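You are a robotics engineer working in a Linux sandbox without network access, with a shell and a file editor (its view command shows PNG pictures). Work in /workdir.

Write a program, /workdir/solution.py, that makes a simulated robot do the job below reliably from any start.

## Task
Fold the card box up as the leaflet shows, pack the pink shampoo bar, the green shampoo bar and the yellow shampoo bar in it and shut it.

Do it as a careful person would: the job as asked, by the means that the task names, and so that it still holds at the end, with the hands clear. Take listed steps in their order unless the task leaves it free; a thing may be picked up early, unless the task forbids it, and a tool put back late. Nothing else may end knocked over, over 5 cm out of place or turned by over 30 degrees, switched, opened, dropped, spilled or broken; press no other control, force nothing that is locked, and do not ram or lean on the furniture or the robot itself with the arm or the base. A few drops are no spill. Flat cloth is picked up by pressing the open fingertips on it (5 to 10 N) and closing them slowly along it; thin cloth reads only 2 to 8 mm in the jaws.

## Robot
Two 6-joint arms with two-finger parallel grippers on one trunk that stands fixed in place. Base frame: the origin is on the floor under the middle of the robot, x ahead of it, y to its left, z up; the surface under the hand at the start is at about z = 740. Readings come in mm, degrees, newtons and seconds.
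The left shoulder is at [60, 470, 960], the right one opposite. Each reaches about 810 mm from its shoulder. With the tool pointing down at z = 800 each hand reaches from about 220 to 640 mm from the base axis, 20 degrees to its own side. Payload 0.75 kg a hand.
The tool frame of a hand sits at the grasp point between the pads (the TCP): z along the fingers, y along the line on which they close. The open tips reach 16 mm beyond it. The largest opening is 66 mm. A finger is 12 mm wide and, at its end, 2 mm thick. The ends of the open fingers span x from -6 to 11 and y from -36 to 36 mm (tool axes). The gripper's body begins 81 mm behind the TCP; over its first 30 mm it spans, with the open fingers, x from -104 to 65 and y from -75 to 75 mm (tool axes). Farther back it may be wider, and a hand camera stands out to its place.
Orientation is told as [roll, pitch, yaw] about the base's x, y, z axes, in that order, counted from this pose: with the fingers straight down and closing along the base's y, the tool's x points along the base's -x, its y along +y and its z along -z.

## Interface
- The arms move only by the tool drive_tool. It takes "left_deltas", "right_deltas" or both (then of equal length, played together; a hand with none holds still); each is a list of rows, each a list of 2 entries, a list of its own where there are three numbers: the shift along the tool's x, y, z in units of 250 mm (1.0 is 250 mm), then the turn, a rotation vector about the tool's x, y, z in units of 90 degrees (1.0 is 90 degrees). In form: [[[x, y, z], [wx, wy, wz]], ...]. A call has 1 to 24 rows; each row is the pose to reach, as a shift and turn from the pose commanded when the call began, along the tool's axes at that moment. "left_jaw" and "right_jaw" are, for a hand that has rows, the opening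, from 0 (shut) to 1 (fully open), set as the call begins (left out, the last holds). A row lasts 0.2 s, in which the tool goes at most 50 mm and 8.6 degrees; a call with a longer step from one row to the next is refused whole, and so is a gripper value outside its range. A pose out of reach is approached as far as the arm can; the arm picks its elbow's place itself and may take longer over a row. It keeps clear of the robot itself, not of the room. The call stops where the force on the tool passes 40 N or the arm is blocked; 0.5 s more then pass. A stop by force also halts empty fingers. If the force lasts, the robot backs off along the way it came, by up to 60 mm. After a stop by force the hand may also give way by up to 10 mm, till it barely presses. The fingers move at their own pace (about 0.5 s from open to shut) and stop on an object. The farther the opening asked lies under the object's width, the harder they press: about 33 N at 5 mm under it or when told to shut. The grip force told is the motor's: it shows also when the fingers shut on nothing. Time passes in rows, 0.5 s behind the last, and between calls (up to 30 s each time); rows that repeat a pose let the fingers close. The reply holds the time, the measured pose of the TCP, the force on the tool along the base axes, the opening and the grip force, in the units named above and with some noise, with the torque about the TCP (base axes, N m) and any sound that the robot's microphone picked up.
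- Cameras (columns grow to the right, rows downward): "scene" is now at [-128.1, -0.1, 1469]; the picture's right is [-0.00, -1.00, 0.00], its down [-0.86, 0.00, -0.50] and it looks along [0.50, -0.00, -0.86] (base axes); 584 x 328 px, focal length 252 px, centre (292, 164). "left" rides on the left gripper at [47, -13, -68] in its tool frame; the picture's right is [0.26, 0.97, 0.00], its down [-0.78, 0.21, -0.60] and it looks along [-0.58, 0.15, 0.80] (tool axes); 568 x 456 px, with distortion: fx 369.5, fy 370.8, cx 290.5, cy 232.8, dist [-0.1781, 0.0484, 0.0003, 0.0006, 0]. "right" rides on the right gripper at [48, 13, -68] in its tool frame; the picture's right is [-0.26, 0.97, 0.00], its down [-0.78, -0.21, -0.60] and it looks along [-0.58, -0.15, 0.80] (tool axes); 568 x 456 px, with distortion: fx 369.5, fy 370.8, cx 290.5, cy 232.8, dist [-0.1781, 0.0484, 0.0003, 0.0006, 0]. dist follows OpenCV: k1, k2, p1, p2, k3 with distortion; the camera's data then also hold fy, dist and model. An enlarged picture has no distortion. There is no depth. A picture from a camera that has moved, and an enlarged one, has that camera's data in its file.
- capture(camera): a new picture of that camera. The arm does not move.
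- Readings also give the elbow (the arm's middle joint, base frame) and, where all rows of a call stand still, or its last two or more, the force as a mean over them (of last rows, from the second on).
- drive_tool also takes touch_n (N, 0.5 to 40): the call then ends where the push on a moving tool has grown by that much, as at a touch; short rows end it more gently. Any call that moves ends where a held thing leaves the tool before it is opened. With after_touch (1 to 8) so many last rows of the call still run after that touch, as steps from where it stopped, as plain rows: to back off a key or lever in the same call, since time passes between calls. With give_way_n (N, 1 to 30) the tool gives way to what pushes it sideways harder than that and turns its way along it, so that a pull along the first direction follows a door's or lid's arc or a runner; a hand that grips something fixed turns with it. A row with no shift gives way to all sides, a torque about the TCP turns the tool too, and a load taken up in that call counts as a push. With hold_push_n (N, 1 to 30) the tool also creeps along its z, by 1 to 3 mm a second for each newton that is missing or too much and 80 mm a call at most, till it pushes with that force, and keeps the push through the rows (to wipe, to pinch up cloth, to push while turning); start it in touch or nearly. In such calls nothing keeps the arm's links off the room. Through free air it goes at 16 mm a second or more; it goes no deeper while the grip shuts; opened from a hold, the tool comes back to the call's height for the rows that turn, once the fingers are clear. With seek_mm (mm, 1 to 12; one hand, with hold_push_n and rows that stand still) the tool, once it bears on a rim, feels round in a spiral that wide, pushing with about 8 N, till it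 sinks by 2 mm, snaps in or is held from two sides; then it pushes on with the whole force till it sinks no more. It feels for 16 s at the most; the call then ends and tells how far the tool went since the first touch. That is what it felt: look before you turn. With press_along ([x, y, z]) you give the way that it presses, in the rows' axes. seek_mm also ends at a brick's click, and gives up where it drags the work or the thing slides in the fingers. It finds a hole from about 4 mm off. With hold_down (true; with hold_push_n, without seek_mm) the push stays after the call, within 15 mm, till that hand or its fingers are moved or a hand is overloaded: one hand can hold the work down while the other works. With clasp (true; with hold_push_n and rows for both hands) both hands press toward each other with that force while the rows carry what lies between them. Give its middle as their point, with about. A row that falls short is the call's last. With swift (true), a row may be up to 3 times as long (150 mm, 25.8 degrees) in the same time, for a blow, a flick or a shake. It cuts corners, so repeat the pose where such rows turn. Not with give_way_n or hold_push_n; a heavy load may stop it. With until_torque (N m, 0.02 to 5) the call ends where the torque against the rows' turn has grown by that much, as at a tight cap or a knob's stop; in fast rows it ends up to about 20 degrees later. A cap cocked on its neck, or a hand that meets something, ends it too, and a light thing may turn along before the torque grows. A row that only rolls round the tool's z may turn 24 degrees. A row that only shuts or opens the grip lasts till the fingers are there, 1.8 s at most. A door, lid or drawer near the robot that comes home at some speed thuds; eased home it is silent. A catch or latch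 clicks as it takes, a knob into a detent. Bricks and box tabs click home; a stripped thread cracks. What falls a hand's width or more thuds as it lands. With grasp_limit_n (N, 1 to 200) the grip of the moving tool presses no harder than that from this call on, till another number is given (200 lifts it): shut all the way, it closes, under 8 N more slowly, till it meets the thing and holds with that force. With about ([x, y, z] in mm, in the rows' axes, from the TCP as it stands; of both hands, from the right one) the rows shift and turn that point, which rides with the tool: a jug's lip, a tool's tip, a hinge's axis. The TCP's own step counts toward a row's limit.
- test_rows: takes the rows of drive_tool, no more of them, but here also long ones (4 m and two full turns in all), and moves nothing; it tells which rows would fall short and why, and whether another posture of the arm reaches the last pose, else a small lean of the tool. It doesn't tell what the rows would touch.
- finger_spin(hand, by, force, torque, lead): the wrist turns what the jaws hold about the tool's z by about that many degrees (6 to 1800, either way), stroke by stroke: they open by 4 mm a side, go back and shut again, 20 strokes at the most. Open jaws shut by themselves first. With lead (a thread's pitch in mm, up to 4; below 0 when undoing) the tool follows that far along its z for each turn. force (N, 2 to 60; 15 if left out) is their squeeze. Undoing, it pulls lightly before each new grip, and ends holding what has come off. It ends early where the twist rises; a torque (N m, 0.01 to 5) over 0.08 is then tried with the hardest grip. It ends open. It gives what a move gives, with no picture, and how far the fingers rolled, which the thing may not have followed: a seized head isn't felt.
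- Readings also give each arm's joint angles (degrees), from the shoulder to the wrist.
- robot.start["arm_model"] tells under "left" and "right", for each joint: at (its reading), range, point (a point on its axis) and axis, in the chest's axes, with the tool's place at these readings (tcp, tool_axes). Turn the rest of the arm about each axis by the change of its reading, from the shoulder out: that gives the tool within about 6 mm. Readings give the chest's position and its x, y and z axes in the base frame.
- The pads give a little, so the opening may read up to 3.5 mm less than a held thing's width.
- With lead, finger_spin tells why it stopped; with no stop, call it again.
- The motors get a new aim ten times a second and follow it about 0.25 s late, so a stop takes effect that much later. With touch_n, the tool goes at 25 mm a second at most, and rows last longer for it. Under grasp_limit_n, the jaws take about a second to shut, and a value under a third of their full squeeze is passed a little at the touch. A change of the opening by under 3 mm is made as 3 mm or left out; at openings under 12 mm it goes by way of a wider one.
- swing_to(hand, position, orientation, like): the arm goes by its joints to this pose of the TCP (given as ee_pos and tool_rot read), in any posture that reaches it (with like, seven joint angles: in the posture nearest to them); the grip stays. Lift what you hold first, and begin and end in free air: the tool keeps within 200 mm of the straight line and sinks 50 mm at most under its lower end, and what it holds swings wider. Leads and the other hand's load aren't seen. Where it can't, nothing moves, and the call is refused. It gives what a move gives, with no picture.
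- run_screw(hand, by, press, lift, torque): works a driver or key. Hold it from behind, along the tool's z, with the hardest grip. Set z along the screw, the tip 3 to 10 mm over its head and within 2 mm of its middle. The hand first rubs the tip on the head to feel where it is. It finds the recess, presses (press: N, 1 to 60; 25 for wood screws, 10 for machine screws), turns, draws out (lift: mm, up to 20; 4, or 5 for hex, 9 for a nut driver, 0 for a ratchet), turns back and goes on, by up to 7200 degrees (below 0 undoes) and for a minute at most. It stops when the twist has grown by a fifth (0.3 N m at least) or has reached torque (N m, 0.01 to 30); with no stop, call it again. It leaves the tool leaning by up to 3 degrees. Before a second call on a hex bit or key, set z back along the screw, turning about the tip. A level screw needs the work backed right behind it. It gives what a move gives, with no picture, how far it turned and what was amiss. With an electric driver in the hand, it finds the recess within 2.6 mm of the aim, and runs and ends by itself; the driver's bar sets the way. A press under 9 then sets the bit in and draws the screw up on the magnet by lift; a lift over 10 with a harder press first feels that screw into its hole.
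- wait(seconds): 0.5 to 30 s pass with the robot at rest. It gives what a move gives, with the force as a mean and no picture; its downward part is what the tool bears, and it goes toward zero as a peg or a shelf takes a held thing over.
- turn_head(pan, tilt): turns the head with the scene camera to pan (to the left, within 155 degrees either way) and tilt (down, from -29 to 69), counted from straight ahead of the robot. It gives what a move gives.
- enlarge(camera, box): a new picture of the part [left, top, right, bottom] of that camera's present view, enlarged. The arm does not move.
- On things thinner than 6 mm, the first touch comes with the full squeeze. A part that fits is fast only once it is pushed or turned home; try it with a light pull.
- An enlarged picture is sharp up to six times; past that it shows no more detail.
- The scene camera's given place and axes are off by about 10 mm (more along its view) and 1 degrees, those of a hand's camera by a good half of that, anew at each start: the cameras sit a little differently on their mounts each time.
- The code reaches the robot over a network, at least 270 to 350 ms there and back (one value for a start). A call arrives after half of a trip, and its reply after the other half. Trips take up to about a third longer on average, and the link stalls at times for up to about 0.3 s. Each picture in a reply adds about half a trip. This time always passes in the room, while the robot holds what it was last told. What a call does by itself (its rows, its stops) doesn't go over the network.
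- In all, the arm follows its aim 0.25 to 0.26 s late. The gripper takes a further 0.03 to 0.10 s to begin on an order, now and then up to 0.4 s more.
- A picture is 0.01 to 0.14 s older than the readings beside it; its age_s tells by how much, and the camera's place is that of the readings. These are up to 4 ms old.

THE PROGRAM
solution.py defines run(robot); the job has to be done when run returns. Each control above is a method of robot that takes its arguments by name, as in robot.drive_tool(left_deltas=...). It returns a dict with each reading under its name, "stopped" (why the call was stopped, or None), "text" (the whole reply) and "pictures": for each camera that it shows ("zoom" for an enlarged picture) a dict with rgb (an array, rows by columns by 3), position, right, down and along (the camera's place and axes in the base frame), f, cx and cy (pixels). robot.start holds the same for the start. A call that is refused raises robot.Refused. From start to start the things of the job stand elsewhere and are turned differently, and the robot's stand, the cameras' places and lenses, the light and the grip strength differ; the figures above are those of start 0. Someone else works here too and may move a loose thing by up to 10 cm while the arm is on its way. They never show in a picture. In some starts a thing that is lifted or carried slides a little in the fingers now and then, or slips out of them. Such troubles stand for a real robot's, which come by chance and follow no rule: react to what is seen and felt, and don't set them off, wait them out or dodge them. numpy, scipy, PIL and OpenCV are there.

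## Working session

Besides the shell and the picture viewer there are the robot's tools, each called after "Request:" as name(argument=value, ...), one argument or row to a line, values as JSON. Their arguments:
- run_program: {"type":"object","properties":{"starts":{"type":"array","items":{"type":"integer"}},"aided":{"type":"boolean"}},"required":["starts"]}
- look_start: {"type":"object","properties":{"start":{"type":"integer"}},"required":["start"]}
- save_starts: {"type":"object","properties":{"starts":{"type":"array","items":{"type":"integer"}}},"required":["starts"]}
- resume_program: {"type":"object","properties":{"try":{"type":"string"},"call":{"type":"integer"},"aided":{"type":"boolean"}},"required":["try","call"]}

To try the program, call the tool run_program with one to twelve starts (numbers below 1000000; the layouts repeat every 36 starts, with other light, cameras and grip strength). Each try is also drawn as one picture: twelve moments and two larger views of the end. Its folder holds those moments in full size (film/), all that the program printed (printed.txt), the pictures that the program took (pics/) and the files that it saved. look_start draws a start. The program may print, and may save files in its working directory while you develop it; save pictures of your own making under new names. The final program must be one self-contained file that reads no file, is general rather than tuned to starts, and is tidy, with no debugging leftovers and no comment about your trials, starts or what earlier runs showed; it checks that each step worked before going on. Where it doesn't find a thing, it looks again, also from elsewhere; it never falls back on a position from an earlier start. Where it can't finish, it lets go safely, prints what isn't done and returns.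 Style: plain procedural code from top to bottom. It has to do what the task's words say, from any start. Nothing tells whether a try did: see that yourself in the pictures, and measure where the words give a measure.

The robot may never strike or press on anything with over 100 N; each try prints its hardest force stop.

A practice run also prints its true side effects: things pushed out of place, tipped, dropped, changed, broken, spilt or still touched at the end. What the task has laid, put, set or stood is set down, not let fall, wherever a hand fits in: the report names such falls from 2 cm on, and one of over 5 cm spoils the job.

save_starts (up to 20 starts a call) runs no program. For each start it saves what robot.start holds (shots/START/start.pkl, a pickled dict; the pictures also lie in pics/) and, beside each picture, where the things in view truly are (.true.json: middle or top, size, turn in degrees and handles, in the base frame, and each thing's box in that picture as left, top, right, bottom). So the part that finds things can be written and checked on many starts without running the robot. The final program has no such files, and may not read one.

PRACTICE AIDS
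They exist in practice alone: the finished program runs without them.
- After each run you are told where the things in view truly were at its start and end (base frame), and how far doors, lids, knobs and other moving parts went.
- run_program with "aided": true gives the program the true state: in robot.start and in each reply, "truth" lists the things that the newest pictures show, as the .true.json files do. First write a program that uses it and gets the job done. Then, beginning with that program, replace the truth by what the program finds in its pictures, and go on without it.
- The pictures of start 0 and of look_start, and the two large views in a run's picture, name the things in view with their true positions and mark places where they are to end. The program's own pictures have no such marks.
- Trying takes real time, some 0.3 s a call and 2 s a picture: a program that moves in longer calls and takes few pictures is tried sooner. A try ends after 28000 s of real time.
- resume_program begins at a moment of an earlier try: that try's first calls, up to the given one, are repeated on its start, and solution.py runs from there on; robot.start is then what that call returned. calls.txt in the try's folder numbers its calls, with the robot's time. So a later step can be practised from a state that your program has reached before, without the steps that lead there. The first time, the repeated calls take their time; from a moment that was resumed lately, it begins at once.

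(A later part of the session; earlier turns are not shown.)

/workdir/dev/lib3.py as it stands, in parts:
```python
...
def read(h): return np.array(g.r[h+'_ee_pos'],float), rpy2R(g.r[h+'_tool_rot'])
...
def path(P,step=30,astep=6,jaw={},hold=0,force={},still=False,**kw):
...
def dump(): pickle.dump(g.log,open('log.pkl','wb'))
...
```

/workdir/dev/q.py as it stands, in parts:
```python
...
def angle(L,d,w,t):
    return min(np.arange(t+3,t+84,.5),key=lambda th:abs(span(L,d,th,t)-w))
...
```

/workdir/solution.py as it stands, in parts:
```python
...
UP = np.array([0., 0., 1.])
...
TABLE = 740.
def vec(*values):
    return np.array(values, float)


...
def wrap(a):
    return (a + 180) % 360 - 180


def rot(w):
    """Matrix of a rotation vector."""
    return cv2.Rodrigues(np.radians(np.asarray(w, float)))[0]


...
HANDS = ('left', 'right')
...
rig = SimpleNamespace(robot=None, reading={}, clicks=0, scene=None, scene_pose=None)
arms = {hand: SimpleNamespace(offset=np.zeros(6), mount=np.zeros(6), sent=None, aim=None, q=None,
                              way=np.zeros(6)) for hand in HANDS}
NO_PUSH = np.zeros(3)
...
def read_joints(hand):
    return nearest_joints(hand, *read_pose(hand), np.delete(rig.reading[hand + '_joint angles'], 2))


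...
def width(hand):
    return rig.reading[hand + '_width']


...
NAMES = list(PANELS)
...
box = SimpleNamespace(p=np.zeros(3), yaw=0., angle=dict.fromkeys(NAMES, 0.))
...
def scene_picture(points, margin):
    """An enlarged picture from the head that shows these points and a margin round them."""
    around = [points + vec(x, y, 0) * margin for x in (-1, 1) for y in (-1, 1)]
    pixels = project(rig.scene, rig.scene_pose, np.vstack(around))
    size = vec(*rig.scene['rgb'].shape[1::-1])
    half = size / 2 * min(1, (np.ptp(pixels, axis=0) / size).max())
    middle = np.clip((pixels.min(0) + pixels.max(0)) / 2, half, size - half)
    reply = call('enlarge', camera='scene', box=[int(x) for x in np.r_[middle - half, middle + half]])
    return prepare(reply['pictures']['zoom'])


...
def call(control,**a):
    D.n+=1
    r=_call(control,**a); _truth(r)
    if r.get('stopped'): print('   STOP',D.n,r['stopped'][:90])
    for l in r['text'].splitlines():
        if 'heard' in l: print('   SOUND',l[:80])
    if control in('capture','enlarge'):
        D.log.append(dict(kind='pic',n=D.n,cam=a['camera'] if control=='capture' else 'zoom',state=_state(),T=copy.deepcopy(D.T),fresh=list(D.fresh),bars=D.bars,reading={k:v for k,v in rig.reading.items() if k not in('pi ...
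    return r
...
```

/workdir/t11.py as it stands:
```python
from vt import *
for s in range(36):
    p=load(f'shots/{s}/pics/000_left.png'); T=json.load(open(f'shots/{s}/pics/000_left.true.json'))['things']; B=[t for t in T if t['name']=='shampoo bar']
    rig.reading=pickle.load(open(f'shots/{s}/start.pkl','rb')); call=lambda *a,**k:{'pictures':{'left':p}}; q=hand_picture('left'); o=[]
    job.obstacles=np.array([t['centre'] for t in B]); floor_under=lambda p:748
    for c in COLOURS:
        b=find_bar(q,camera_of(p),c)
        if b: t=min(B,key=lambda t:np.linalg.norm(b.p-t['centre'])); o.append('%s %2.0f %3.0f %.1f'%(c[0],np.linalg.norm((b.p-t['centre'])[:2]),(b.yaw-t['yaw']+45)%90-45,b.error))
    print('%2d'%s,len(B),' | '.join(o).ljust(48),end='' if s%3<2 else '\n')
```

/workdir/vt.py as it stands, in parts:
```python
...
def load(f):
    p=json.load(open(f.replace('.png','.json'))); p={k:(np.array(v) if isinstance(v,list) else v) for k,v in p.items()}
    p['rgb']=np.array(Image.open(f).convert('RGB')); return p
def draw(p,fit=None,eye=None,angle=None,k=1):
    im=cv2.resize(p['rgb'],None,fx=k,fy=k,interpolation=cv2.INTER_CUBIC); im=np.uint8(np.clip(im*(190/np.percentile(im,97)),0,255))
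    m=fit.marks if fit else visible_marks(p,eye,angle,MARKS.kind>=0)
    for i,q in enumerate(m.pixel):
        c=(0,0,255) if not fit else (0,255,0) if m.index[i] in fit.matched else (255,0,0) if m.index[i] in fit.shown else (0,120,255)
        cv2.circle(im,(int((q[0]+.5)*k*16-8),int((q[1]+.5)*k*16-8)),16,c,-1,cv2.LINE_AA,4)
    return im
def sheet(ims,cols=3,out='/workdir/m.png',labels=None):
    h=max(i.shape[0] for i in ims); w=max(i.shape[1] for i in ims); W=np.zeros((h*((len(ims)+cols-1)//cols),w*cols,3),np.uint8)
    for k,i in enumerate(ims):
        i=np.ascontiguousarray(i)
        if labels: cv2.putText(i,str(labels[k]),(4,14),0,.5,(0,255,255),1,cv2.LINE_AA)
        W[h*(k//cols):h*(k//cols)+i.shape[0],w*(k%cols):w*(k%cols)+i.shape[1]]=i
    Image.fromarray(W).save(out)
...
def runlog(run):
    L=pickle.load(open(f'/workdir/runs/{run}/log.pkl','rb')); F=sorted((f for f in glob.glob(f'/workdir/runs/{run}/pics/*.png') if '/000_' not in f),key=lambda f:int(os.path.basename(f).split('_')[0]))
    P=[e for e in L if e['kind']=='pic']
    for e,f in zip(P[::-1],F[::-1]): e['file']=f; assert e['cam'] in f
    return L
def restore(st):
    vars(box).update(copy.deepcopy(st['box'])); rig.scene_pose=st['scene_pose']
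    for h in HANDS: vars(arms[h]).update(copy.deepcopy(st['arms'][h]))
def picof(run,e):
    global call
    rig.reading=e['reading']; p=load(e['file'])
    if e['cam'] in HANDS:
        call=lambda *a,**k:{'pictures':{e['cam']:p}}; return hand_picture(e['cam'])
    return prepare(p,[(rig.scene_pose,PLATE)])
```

```bash
cd /workdir && sed -i 's/^from vt import \*/import vt\nfrom vt import */; s/call=lambda/vt.call=lambda/; s/floor_under=lambda/vt.floor_under=lambda/' t11.py && time python3 t11.py
```

```text
 0 3 g 16   6 1.7                                     1 3 p  4  -3 0.5 | g  6  -4 0.4                      2 3 g 27  -4 1.0 | y 33  -3 1.3                     
 3 3 p 14   3 1.5 | g 10   2 1.5 | y  4   3 2.5       4 3 p 23  -2 1.0 | g 21  -4 1.1 | y 18  -1 2.3       5 3 p 20  -0 1.2 | g 20  -0 1.0 | y 21   1 1.7      
 6 3 g 28   0 0.9 | y 28  -1 1.8                      7 3 g 12  -3 0.5 | y 17  -3 1.1                      8 3 g  7  -3 1.0 | y  3  -4 1.7                     
 9 3 p 23   1 0.3 | g 21  -0 0.6 | y 20   1 1.7      10 3 p  9  -0 0.7 | g 10  -0 0.8 | y 13  -0 2.5      11 3 p 10   1 0.9 | g 10  -0 0.7                     
12 3 p 21  -5 0.8 | g 11  -6 1.4 | y  7  -7 1.9      13 3 p 16  -3 0.5 | g 11  -3 0.4 | y  7  -4 0.7      14 3 p 28  -3 1.2 | g 22  -2 0.6 | y 17  -3 1.3      
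15 3 p 26  -3 0.2 | g 30  -0 2.6 | y 35  -5 3.4      16 3 p  5   1 2.1 | g  3   2 1.2 | y  6   4 1.9      17 3 p  6   3 0.8 | g  9   2 1.7                     
18 3 p 15  -5 0.9 | g 13  -4 0.6 | y 14  -3 1.2      19 3 p 10  -0 1.1 | g 10  -0 0.9 | y 10  -2 2.1      20 3 p 13  -1 1.1 | g 12  -1 2.6 | y 15  -3 3.5      
21 3 p  8   1 2.0 | g  6   2 1.3 | y  7  -0 2.4      22 3 p  7   5 4.2 | g  4   5 0.9 | y  7   3 1.6      23 3 y  4   2 2.6                                    
24 3 p 36  -4 1.7 | g 33  -1 1.3 | y 33  -3 1.7      25 3 p 13  -3 2.4 | g 11  -4 1.9 | y 12  -4 2.0      26 3 g 20  -1 0.6 | y 23   0 1.3                     
27 3 p 28   4 0.3                                    28 3 p 35   3 1.1 | g 37   6 0.9                     29 3 p 11  -4 2.1 | g 12  -3 1.1 | y 15  -4 1.5      
30 3 p  8  -2 0.6 | g  8  -2 0.7 | y 12  -3 1.5      31 3 p 16  -2 2.2 | g 22  -1 2.3 | y 27  -0 3.6      32 3 p  7  -1 0.6 | g  8  -2 0.4 | y 11  -2 0.9      
33 3 p 34   0 3.6 | g 26   2 2.7 | y 20   1 2.7      34 3 p 16   2 0.8 | g 14   2 0.6 | y 13   2 1.4      35 3 g  9   0 1.1 | y 11   1 2.0                     
real	0m10.591s
user	0m9.755s
sys	0m0.692s
```

```bash
cd /workdir && head -12 runs/081_start8/calls.txt | cut -c1-200; tail -3 runs/081_start8/calls.txt | cut -c1-200; ls runs/081_start8; python3 -c "
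import pickle
L=pickle.load(open('runs/081_start8/log.pkl','rb')); print(L[-1]['n'], L[-1]['kind']); print(L[-1]['T'].keys()); print(L[-1]['T']['card box']); print(L[-1]['T']['lid']); print(L[-1]['reading'].keys())"
```

```text
1 1.0 s swing_to
2 2.8 s drive_tool
3 3.9 s swing_to
4 9.3 s drive_tool
5 11.1 s turn_head
6 11.4 s capture
7 11.8 s enlarge
8 13.2 s enlarge
9 19.3 s drive_tool
10 25.1 s drive_tool
11 26.5 s drive_tool
12 26.8 s capture
59 119.7 s drive_tool
60 123.5 s drive_tool
61 123.8 s enlarge
calls.txt
film
film.png
log.pkl
pics
printed.txt
solution.py
61 pic
dict_keys(['card box', 'shampoo bar', 'inside', 'right side', 'right back ear', 'right front ear', 'drying board', 'back wall', 'front wall', 'right lid wing', 'wall top', 'inner wall', 'lid', 'left side', 'left back ear', 'lid flap', 'left lid wing', 'left front ear', 'box leaflet'])
{'name': 'card box', 'centre': [400.0, 9.0, 741.0], 'size': [193.0, 143.0, 3.0], 'yaw': 172.0, 'tilt': 0, 'foot_top_z': [740.0, 743.0]}
{'name': 'card box lid', 'centre': [374.0, -172.0, 741.0], 'moves': 'turns', 'axis': [-0.99, 0.15, 0.0], 'pivot': [383.0, -106.0, 741.0], 'now': 0.0, 'shut_open': [90.0, 0.0]}
dict_keys(['stopped', 't', 'left_ee_pos', 'left_tool_rot', 'left_contact_force', 'left_wrist_torque', 'left_width', 'left_finger_force', 'left_joint angles', 'left_elbow', 'right_ee_pos', 'right_tool_rot', 'right_contact_force', 'right_wrist_torque', 'right_width', 'right_finger_force', 'right_joint angles', 'right_elbow', 'chest position', 'chest axes', 'head pan, tilt', "left joints allow a turn about the tool's z of", "right joints allow a turn about the tool's z of", 'taken', '1.89 times; it has an f, cx and cy of its own', '4.39 times; it has an f, cx and cy of its own', '4.32 times; it has an f, cx and cy of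 its own'])
```

```bash
cd /workdir && cat > src/dev.py <<'EOF'


# ================= development only
import pickle, copy, base64, zlib, traceback
np.set_printoptions(precision=1,suppress=True,linewidth=200)
D=SimpleNamespace(n=0,log=[],T={},fresh={},bars=[],out=[],cheat=False,resume=None,last=99,tries=3)
TN={'front':'front wall','top':'wall top','inner':'inner wall','back':'back wall','lid':'lid','flap':'lid flap'}
SN={'front':'F','top':'T','inner':'I','back':'B','lid':'L','flap':'P'}
for _s,_n in ((1,'right'),(-1,'left')):
    TN.update({('side',_s):_n+' side',('wing',_s):_n+' lid wing',('front ear',_s):_n+' front ear',('back ear',_s):_n+' back ear'})
    SN.update({(k,_s):v+'+-'[_s<0] for k,v in (('side','s'),('wing','w'),('front ear','f'),('back ear','b'))})
def dp(*a): D.out.append('%3d %4.0fs '%(D.n,rig.reading.get('t',0))+' '.join(('%.1f'%x if isinstance(x,float) else str(x)) for x in a))
def _truth(r):
    if r.get('truth'):
        D.fresh={t['name'].replace('card box ',''):t for t in r['truth']}; D.T.update(D.fresh)
        D.bars=[t for t in r['truth'] if t['name']=='shampoo bar']
def _state(): return copy.deepcopy(dict(box=vars(box),arms={h:vars(a) for h,a in arms.items()},scene_pose=rig.scene_pose,job=vars(job),rig={k:v for k,v in vars(rig).items() if k not in('robot','reading','scene')},
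    scene=rig.scene and {k:(v.shape if k=='rgb' else v) for k,v in rig.scene.items()}))
def _reading(): return {k:v for k,v in rig.reading.items() if k not in('pictures','text','truth','arm_model')}
_call=call
def call(control,**a):
    D.n+=1
    try: r=_call(control,**a)
    except Trouble as e:
        D.n-=1; dp('REFUSED',str(e)[:150]); raise
    _truth(r)
    if r.get('stopped'): dp('   STOP',r['stopped'][:110])
    for l in r['text'].splitlines():
        if 'heard' in l: dp('   SOUND',l[:80])
    if control in('capture','enlarge'):
        D.log.append(dict(kind='pic',n=D.n,cam=a['camera'] if control=='capture' else 'zoom',state=_state(),T=copy.deepcopy(D.T),fresh=list(D.fresh),bars=D.bars,reading=_reading()))
    return r
_drive=drive
def drive(hand,path,**k):
    _drive(hand,path,**k); a=arms[hand]
    fr=traceback.extract_stack(limit=6)[:-1]; who=next((f'{f.name}:{f.lineno}' for f in fr[::-1] if f.name not in('go','drive','grip','rise','press','travel','park')),'')
    D.log.append(dict(kind='move',n=D.n,who=who,hand=hand,sent=a.sent,aim=a.aim,q=a.q,way=a.way,read=read_joints(hand),offset=a.offset,push=path[-1][2] if len(path[-1])>2 else k.get('push',NO_PUSH),w=width(hand),f=rig.reading[hand+'_finger_force'],F=rig.reading[hand+'_contact_force'],t=rig.reading['t'],now={n:t.get('now') for n,t in D.fresh.items() if 'now' in t},box=D.T.get('card box'),bars=D.bars,est=(box.p,box.yaw),jaw=k.get('jaw')))
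def tnow(n): return D.fresh.get(TN[n],{}).get('now',np.nan)
_observe=observe
def observe(picture,camera,camera_spread,reach,unsure):
    D.log[-1]['observe']=copy.deepcopy((camera,camera_spread,reach,unsure))
    ok=_observe(picture,camera,camera_spread,reach,unsure); b=D.T.get('card box')
    doubted=[n for o in unsure for n in o[0]]; s='OBS %s %s'%(picture.get('hand','head'),'ok' if ok else 'FAIL')
    if b:
        e=(box.p-b['centre'])@rot(UP*box.yaw); s+=' du %.0f dv %.0f dyaw %.1f at %d,%d,%d'%(e[0],e[1],wrap(box.yaw-b['yaw']),*b['centre'][:2],b['yaw']%360)
        for n in NAMES[1:]:
            t=tnow(n)
            if n in doubted or abs(t-box.angle[n])>3: s+=' %s %.0f/%.0f'%(SN[n],box.angle[n],t)
        if D.cheat:
            for n in NAMES[1:]:
                if abs(tnow(n)-box.angle[n])>3: box.angle[n]=tnow(n)
            if not ok and reach>50 or ok and np.hypot(*e[:2])>12: box.p,box.yaw=vec(*b['centre'][:2],TABLE),b['yaw']; ok=True; s+=' CHEAT'
    else: s+=' at %d,%d,%d'%(*box.p[:2],box.yaw%360)+''.join(' %s %.0f'%(SN[n],box.angle[n]) for n in doubted)
    dp(s); return ok
def _mark(name):
    f=globals()[name]
    def g(*a,**k):
        dp('>',name,*[x for x in a if isinstance(x,(int,float,str,tuple))]+[x for x in a if isinstance(x,np.ndarray) and x.shape==(3,)]); return f(*a,**k)
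    globals()[name]=g
for _n in 'drag carry stroke turn_ear stand_front_wall roll_over pin_front move_bar let_go'.split(): _mark(_n)
def _wrap(k,what,step):
    def g():
        D.log.append(dict(kind='step',k=k,n=D.n,state=_state(),reading=_reading(),T=copy.deepcopy(D.T))); dp('==== STEP',k,what)
        try: step()
        except Trouble as e:
            dp('TROUBLE',e,[f'{f.name}:{f.lineno}' for f in traceback.extract_tb(e.__traceback__)[1:]]); D.tries-=1
            if D.tries<=0: raise SystemExit
            raise
    return what,g
_run=run
def run(robot):
    _truth(robot.start); first=0
    if D.resume:
        e=pickle.loads(zlib.decompress(base64.b64decode(D.resume))); st=e['state']; first,D.n=e['k'],e['n']
        vars(box).update(st['box']); vars(job).update(st['job']); vars(rig).update(st['rig'])
        rig.scene={k:(np.zeros(v,np.uint8) if k=='rgb' else v) for k,v in st['scene'].items()}
        for h in HANDS: vars(arms[h]).update(st['arms'][h])
        robot.start.update({k:v for k,v in e['reading'].items() if k not in robot.start}); D.T={**e['T'],**D.T}
    STEPS[:]=[_wrap(k,*s) for k,s in enumerate(STEPS)][first:D.last+1]
    try: _run(robot)
    except SystemExit: print('gave up (dev)')
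    except Exception: dp(traceback.format_exc()[-900:]); print('EXCEPTION',traceback.format_exc()[-300:])
    finally:
        D.log.append(dict(kind='step',k=min(D.last,8)+1,n=D.n,state=_state(),reading=_reading(),T=copy.deepcopy(D.T)))
        dp('END',' '.join('%s %.0f'%(SN[n],D.T.get(TN[n],{}).get('now',np.nan)) for n in NAMES[1:]))
        pickle.dump(D.log,open('log.pkl','wb')); open('dbg.txt','w').write('\n'.join(D.out)+'\n')
EOF
cat > build.py <<'EOF'
import sys,glob,pickle,zlib,base64
# build.py -> final program;  build.py [xN] dev [cheat] [last=K] [tries=N] [from=RUN:K] -> with dev hooks
s=''.join(open(f).read() for f in sorted(glob.glob('src/[0-9]_*.py')))
for f in sys.argv[1:]:
    if f=='cheat': s+='D.cheat=True\n'
    elif f.startswith('from='):
        r,k=f[5:].split(':'); r=glob.glob(f'runs/{r}*')[0]
        e=[e for e in pickle.load(open(r+'/log.pkl','rb')) if e['kind']=='step' and e['k']==int(k)][0]
        s+='D.resume=%r\n'%base64.b64encode(zlib.compress(pickle.dumps(e))); print('resume',r[5:],'call',e['n'])
    elif '=' in f: s+='D.'+f+'\n'
    else: s+=open('src/%s.py'%f).read()
open('solution.py','w').write(s); compile(s,'solution.py','exec'); print(s.count('\n'),'lines')
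EOF
python3 build.py dev cheat tries=2
```

```text
1777 lines
```

Request:
run_program(
  starts=[8],
  aided=true,
)

```text
start 8: the program ran to its end; ended at 1492 s after 717 calls; force stops 0; side effects: none; picture: runs/082_start8/film.png
truly, at the start (base frame, mm): card box middle [400.0, 9.0, 741.0], turned 172.0 degrees; shampoo bar middle [300.0, 353.0, 759.0], turned -102.0 degrees; card box inside top [400.0, 7.0, 743.0], turned 172.0 degrees; shampoo bar middle [386.0, 325.0, 759.0], turned -116.0 degrees; shampoo bar middle [471.0, 297.0, 759.0], turned -105.0 degrees; card box right side middle [282.0, 26.0, 741.0], turned to 0.0 degrees (shut 90.0, open 0.0); card box right back ear middle [269.0, -66.0, 741.0], turned to 0.0 degrees (shut 90.0, open 0.0); card box right front ear middle [297.0, 122.0, 741.0], turned to -0.0 degrees (shut 90.0, open 0.0); drying board middle [386.0, 325.0, 744.0], turned -108.0 degrees; card box back wall middle [387.0, -84.0, 741.0], turned to -0.0 degrees (shut 90.0, open 0.0); card box front wall middle [414.0, 102.0, 741.0], turned to -0.0 degrees (shut 90.0, open 0.0); card box right lid wing middle [265.0, -159.0, 741.0], turned to 0.0 degrees (shut 90.0, open 0.0); card box wall top middle [418.0, 128.0, 741.0], turned to -0.0 degrees (shut 90.0, open 0.0); card box inner wall middle [422.0, 153.0, 741.0], turned to 0.0 degrees (shut 90.0, open 0.0); card box lid middle [374.0, -172.0, 741.0], turned to 0.0 degrees (shut 90.0, open 0.0); card box left side middle [518.0, -8.0, 741.0], turned to 0.0 degrees (shut 90.0, open 0.0)
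truly, at the end (base frame, mm): card box middle [343.0, -64.0, 741.0], turned 179.0 degrees; shampoo bar middle [283.0, -62.0, 754.0], turned -91.0 degrees; shampoo bar middle [326.0, -63.0, 766.0], turned -91.0 degrees; shampoo bar middle [471.0, 297.0, 759.0], turned -105.0 degrees; card box lid flap middle [341.0, -275.0, 870.0], turned to 51.1 degrees (shut 90.0, open 0.0); drying board middle [385.0, 325.0, 744.0], turned -108.0 degrees; card box lid middle [341.0, -224.0, 810.0], turned to 1.9 degrees (shut 90.0, open 0.0); card box right lid wing middle [251.0, -214.0, 825.0], turned to 93.2 degrees (shut 90.0, open 0.0); card box left lid wing middle [433.0, -217.0, 825.0], turned to 93.3 degrees (shut 90.0, open 0.0); card box back wall middle [342.0, -154.0, 755.0], turned to 37.0 degrees (shut 90.0, open 0.0); card box right back ear middle [271.0, -132.0, 764.0], turned to 90.1 degrees (shut 90.0, open 0.0); card box left back ear middle [413.0, -133.0, 763.0], turned to 90.8 degrees (shut 90.0, open 0.0)
truly, parts that move: card box right side turns from 90 (shut) to 0 (open) degrees: 0 at the start, 0 to 148.4 on the way, 88.8 at the end; card box right back ear turns from 90 (shut) to 0 (open) degrees: 0 at the start, -28.6 to 161 on the way, 90.1 at the end; card box right front ear turns from 90 (shut) to 0 (open) degrees: -0 at the start, -28.4 to 156.2 on the way, 89.6 at the end; card box back wall turns from 90 (shut) to 0 (open) degrees: -0 at the start, -0.9 to 37 on the way, 37 at the end; card box front wall turns from 90 (shut) to 0 (open) degrees: -0 at the start, -2.1 to 90.6 on the way, 89.4 at the end; card box right lid wing turns from 90 (shut) to 0 (open) degrees: 0 at the start, 0 to 158 on the way, 93.2 at the end; card box wall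 top turns from 90 (shut) to 0 (open) degrees: -0 at the start, -0.2 to 116.8 on the way, 82.3 at the end; card box inner wall turns from 90 (shut) to 0 (open) degrees: 0 at the start, -1.9 to 109.8 on the way, 96.7 at the end
Trying to pack the bars: the left hand does not reach [221. -94. 912.].
gave up (dev)
```

```bash
cd /workdir; cat runs/082_start8/dbg.txt | cut -c1-220
```

```text
  0    0s ==== STEP 0 find the box and the bars
 61  119s ==== STEP 1 raise the sides
 61  119s > drag [ 340. -200.  740.]
 69  152s OBS head ok du -2 dv -3 dyaw -0.8 at 343,-196,173 w- 4/0
 71  157s OBS right ok du -1 dv -3 dyaw -0.8 at 343,-196,173 s- 1/0
 71  157s > stroke 45 0.7 42 5
 84  183s OBS right ok du -3 dv -1 dyaw -0.5 at 340,-196,173 s- 16/18
 84  183s > stroke 45 16.5 42 5
 96  207s OBS right ok du -1 dv -2 dyaw -0.5 at 338,-197,173 s- 40/41
 96  207s > stroke 45 40.4 42 5
102  221s    STOP stopped in row 2 (right hand): the held thing left the tool; the commanded pose is now the measured one
115  241s OBS right ok du -2 dv -2 dyaw -0.9 at 334,-196,173 s- 83/85 f- -1/-4
115  241s > stroke 45 82.6 42 5
135  277s OBS right FAIL du -7 dv -4 dyaw -0.9 at 328,-197,173 s- 83/87 f- -4/-10 b- -4/-10
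138  284s OBS head ok du -2 dv -3 dyaw -0.7 at 328,-197,173 P 4/0 s- 89/87 w- 5/0
140  289s OBS right ok du -1 dv -3 dyaw -0.8 at 328,-197,173 s- 85/87
140  289s > stroke 45 85.4 42 5
160  325s OBS right FAIL du -6 dv -2 dyaw -0.8 at 323,-195,173 s- 85/87
163  332s OBS head ok du -2 dv -3 dyaw -0.7 at 323,-195,173 s- 89/87 w- 4/0
165  338s OBS right ok du -18 dv -2 dyaw -0.6 at 323,-195,173 s- 108/87 CHEAT
168  346s OBS head ok du -2 dv -3 dyaw -0.7 at 323,-195,173 P 3/0 w- 4/0
168  346s > carry 180 [ 420. -220.  740.]
176  363s OBS right ok du -1 dv -2 dyaw -0.4 at 421,-219,180 s+ 1/1
176  363s > stroke 45 1.3 42 5
190  390s OBS right ok du -0 dv -2 dyaw -0.5 at 425,-218,180 s+ 3/3
190  390s > stroke 45 3.2 42 5
203  416s OBS right ok du -1 dv -2 dyaw -0.6 at 428,-217,180 s+ 20/19
203  416s > stroke 45 20.1 42 5
215  440s OBS right ok du 1 dv -2 dyaw -0.5 at 430,-216,180 s+ 45/44
215  440s > stroke 45 45.4 42 5
233  474s OBS right FAIL du 6 dv -0 dyaw -0.5 at 435,-214,180 s+ 45/85 f+ 0/-6 b+ 1/-6
236  480s OBS head ok du -3 dv -2 dyaw -0.8 at 435,-214,180 s+ 83/85 w- 4/0
238  486s OBS right ok du -14 dv -2 dyaw -0.3 at 435,-214,180 s+ 62/85 CHEAT
238  486s > stroke 45 85.4 42 5
258  520s OBS right ok du -2 dv -1 dyaw -0.2 at 441,-213,180 s+ 85/87 b+ -4/-10
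258  520s > stroke 45 85.5 42 5
278  557s OBS right ok du -2 dv -2 dyaw -0.1 at 451,-210,180 s+ 86/88
278  557s ==== STEP 2 fold the ears in
281  565s OBS head ok du -3 dv -1 dyaw -0.2 at 451,-210,180 w- 3/0
281  565s > carry 180 [ 370. -220.  740.]
290  587s OBS head FAIL du 1 dv -2 dyaw 1.0 at 371,-222,179 f+ -12/-12 b+ -11/-12 f- -10/nan b- -9/-10
291  587s OBS head FAIL du 1 dv -2 dyaw 1.0 at 371,-222,179 f+ -12/-12 b+ -11/-12 f- -10/nan b- -9/-10 CHEAT
294  599s > turn_ear ('back ear', -1) 161
303  624s > turn_ear ('front ear', -1) 156
311  647s > turn_ear ('back ear', 1) 161
319  670s > turn_ear ('front ear', 1) 156
331  702s OBS head FAIL du 2 dv 0 dyaw -1.0 at 373,-222,180 s+ 85/88 f+ 88/89 b+ 90/90 s- 88/85 f- 88/86 b- 90/91
332  702s OBS head FAIL du 2 dv 0 dyaw -1.0 at 373,-222,180 f+ 88/89 b+ 90/90 f- 88/86 b- 90/91 CHEAT
335  712s ==== STEP 3 bend the inner wall
337  718s OBS right ok du -3 dv -3 dyaw -0.6 at 372,-220,180 T 1/-0 I 0/0 f- 91/86
337  718s > stroke 45 0 30 0
350  744s OBS right ok du -2 dv -2 dyaw -0.7 at 371,-224,180 T 1/6 I 3/-1 f- 91/86
350  744s > stroke 45 0 30 0
364  772s OBS right ok du -1 dv -1 dyaw -0.5 at 370,-228,180 T 5/10 I 12/-1 f- 90/86
364  772s > stroke 45 0 30 0
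378  799s OBS right ok du -2 dv -2 dyaw -0.4 at 368,-232,180 T 14/14 I 1/-0 f- 91/86
383  811s OBS left ok du -4 dv 1 dyaw -0.3 at 368,-231,180 s- 89/85
394  838s OBS head ok du -2 dv -3 dyaw -0.7 at 370,-235,181 T 18/nan I 76/nan w- 4/0
394  838s ==== STEP 4 roll the front wall over
396  840s OBS head ok du -2 dv -3 dyaw -0.6 at 370,-235,181 F -0/nan T 66/nan I 2/nan w- 4/0
398  844s OBS head ok du -2 dv -3 dyaw -0.6 at 370,-235,181 w- 4/0
398  844s > carry 180 [ 350. -100.  740.]
406  864s OBS right ok du -3 dv 1 dyaw 0.2 at 348,-100,180 f- 94/86
411  874s OBS left ok du -5 dv -1 dyaw -0.2 at 348,-100,180
411  874s > stand_front_wall
419  894s > roll_over 6
429  913s    SOUND heard: click, click
438  931s OBS head ok du -4 dv -1 dyaw -0.5 at 347,-101,180 F 88/nan T 85/nan I 95/nan B -4/-0 L 4/-0 P 3/0 w- 5/0
438  931s ==== STEP 5 fold the wings and the flap
440  934s OBS head ok du -3 dv -1 dyaw -0.5 at 347,-101,180 B -4/-0 L 4/-0 w- 4/0
440  934s > carry 180 [ 380. -130.  740.]
448  953s OBS right FAIL du -1 dv 2 dyaw 0.0 at 379,-128,180 w- 0/0 f- 86/90
451  959s OBS head ok du -3 dv -1 dyaw -0.2 at 379,-128,180 P 5/0 w- 5/0
453  964s OBS right FAIL du -3 dv -1 dyaw -0.2 at 379,-128,180 w- 0/0
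456  970s OBS head ok du -3 dv -1 dyaw -0.1 at 379,-128,180 B -4/-0 L 3/0 P 4/0 w- 5/0
456  970s > stroke 35.7 0.1 36 4
470 1001s OBS right FAIL du -7 dv -0 dyaw -0.1 at 375,-127,180 w- 0/12
473 1008s OBS head ok du -4 dv -0 dyaw -0.7 at 375,-127,180 B -4/-0 L 4/0 P 6/0 s+ 86/89 w- 23/12
475 1012s OBS right FAIL du -4 dv -0 dyaw -0.7 at 375,-127,180 w- 12/12
478 1018s OBS head ok du -4 dv -0 dyaw -0.7 at 375,-127,180 B -4/-0 L 3/0 P 6/0 s+ 86/89 w- 23/12
478 1018s > stroke 35.7 12.0 36 4
490 1047s OBS right FAIL du -6 dv -0 dyaw 0.3 at 373,-127,179 w- 12/36
493 1054s OBS head FAIL du -6 dv -0 dyaw 0.3 at 373,-127,179 w- 36/36
494 1054s OBS head ok du -3 dv -3 dyaw -0.9 at 373,-127,179 w- 46/36
496 1059s OBS right FAIL du -3 dv -3 dyaw -0.9 at 373,-127,179 s- 95/90 w- 36/36
499 1065s OBS head FAIL du -3 dv -3 dyaw -0.9 at 373,-127,179 w- 36/36
500 1065s OBS head ok du -3 dv -3 dyaw -1.0 at 373,-127,179 w- 38/36
500 1065s > stroke 35.7 38.2 36 4
520 1105s OBS right FAIL du -6 dv -2 dyaw 0.0 at 370,-126,178 s- 94/90 w- 38/94
523 1111s OBS head ok du -3 dv -1 dyaw -0.3 at 370,-126,178 B -4/-0 L 3/0 P 5/0 w- 90/94
525 1116s OBS right ok du -1 dv 13 dyaw -1.0 at 370,-126,178 w- 85/94 CHEAT
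528 1123s OBS head ok du -3 dv -1 dyaw -0.3 at 370,-126,178 B -3/-0 P 6/0
528 1123s > carry 180 [ 410. -130.  740.]
536 1141s OBS right ok du -0 dv 1 dyaw -0.4 at 408,-131,179 w+ -5/1
536 1141s > stroke 35.7 0.6 36 4
550 1168s OBS right ok du -1 dv 1 dyaw -0.9 at 412,-129,180 s+ 93/89 w+ 10/15
550 1168s > stroke 35.7 15.1 36 4
562 1192s OBS right ok du -0 dv 2 dyaw -1.1 at 412,-128,180 w+ 44/43
562 1192s > stroke 35.7 43.8 36 4
569 1207s    STOP stopped in row 2 (right hand): the held thing left the tool; the commanded pose is now the measured one
581 1225s OBS right ok du -0 dv 1 dyaw -0.9 at 418,-127,181 w+ 92/93
584 1234s OBS head ok du -3 dv -1 dyaw -0.8 at 418,-127,181
584 1234s > carry 180 [ 380. -130.  740.]
592 1254s OBS right ok du -2 dv -1 dyaw -0.7 at 385,-133,180 T 85/80 P -2/0 w+ 98/93
592 1254s > stroke 36.7 -1.7 30 0
605 1279s OBS right ok du -2 dv -1 dyaw -0.5 at 386,-131,180 P 25/24
605 1279s > stroke 36.7 25.3 30 0
617 1303s OBS right ok du 2 dv -0 dyaw -0.2 at 387,-130,180 P 51/55
617 1303s ==== STEP 6 raise the back wall
620 1308s OBS head ok du -4 dv -1 dyaw -0.3 at 387,-130,180 B -4/-0 L 5/0 s+ 85/89
620 1308s > carry 180 [340. -60. 740.]
628 1328s OBS right ok du -3 dv -2 dyaw -0.9 at 344,-61,181 P 49/55
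628 1328s > pin_front
630 1335s OBS left ok du -5 dv 1 dyaw -0.6 at 344,-61,181 I 95/98
650 1385s OBS head ok du -4 dv -1 dyaw -0.2 at 343,-64,179 B 37/37 L 1/2 P 54/51 b- 87/91
650 1385s ==== STEP 7 pack the bars
663 1396s OBS head ok du -4 dv -1 dyaw -0.2 at 343,-64,179 w- 99/93 b- 87/91
666 1405s OBS left ok du -7 dv -1 dyaw -0.2 at 343,-64,179 s+ 85/89
666 1405s > move_bar pink 56
685 1439s OBS head ok du -5 dv -1 dyaw -0.2 at 343,-64,179 b- 87/91
689 1442s OBS head ok du -5 dv -1 dyaw -0.2 at 343,-64,179 B 33/37 L 7/2 b- 87/91
692 1451s OBS left ok du -5 dv -2 dyaw 0.0 at 343,-64,179 b- 87/91
692 1451s > move_bar green 0
710 1484s TROUBLE the left hand does not reach [221. -94. 912.] ['pack_bars:1585', 'locate_bar:1533', 'bar_from_hand:1540', 'travel:288']
710 1484s > let_go
714 1489s ==== STEP 7 pack the bars
717 1491s TROUBLE the left hand does not reach [221. -94. 912.] ['pack_bars:1585', 'locate_bar:1533', 'bar_from_hand:1540', 'travel:288']
717 1491s END F 89 T 82 I 97 B 37 L 2 P 51 s+ 89 w+ 93 f+ 90 b+ 90 s- 92 w- 93 f- 90 b- 91
```

View /workdir/runs/082_start8/film.png

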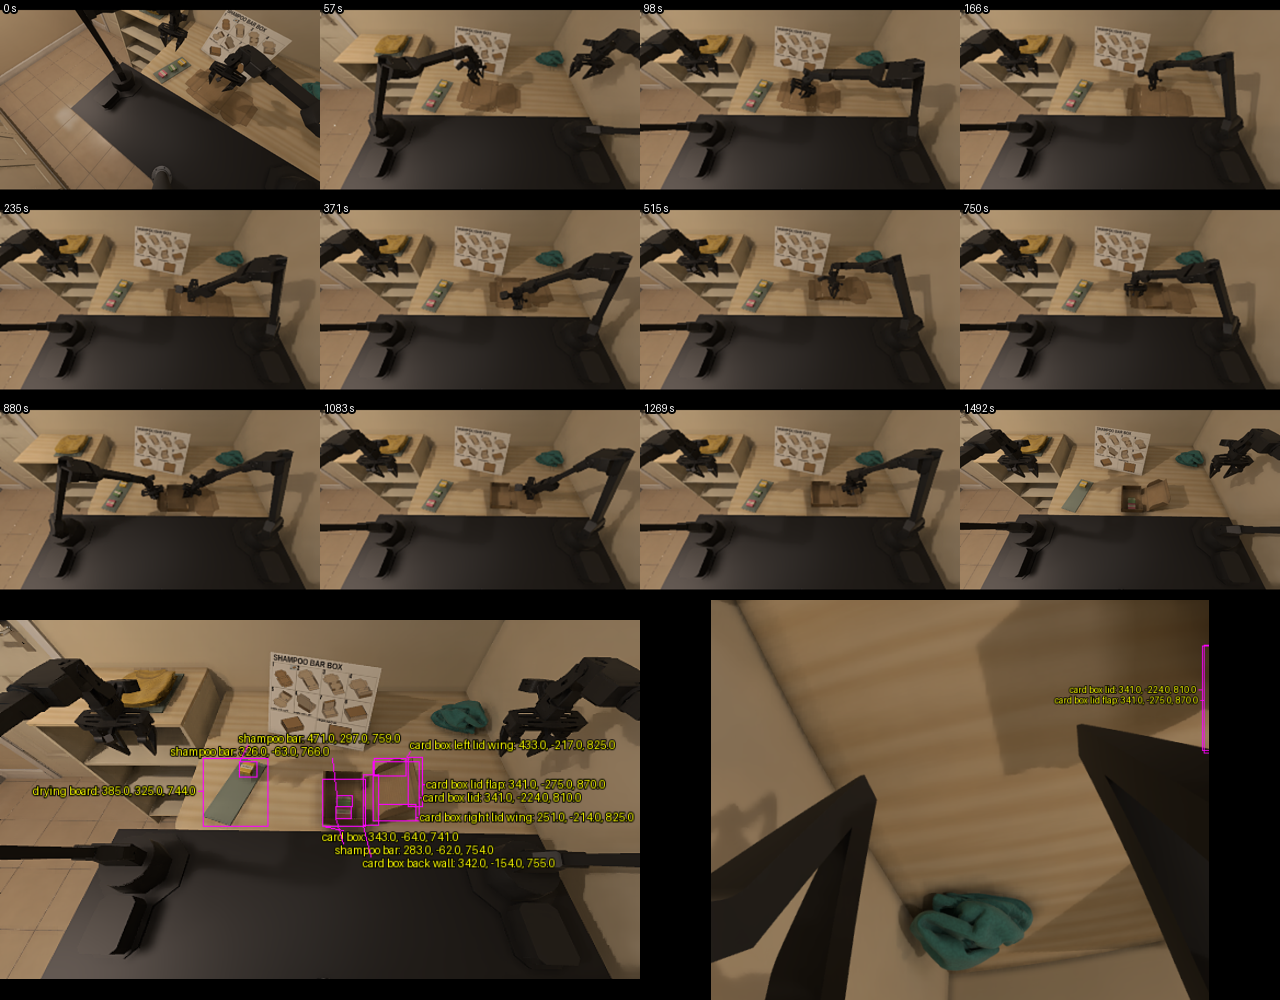

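```bash
cd /workdir && cat >> vt.py <<'EOF'
def true_state(e):
    b=e['T']['card box']; return vec(*b['centre'][:2],TABLE),b['yaw'],{n:(e['T'].get(TN[n],{}).get('now',0) if n!='base' else 0) for n in NAMES}
def reobserve(run,e):
    "repeat an observation; returns picture, ok, last fit"
    global refine
    restore(e['state']); q=picof(run,e); fits=[]; r=refine
    def refine(*a,**k):
        f=r(*a,**k); fits.append(f); return f
    try: ok=observe(q,*e['observe'])
    finally: refine=r
    return q,ok,fits
EOF
cat > v1.py <<'EOF'
from vt import *
run=sys.argv[1]; ns=list(map(int,sys.argv[2:])); L=runlog(run); ims=[]; lab=[]
for e in L:
    if e['kind']=='pic' and e['n'] in ns:
        q,ok,fits=reobserve(run,e); f=fits[-1]
        ims.append(cv2.resize(draw(q,f) if f else q['rgb'],(568,456)) if e['cam'] in HANDS else draw(q,f)); lab.append('%d %s q%.2f'%(e['n'],ok,f.quality if f else 0))
sheet(ims,3,labels=lab)
EOF
python3 v1.py 082_start8 135 165 233 238 448 470 490 520 525
```

```text
(no output)
```

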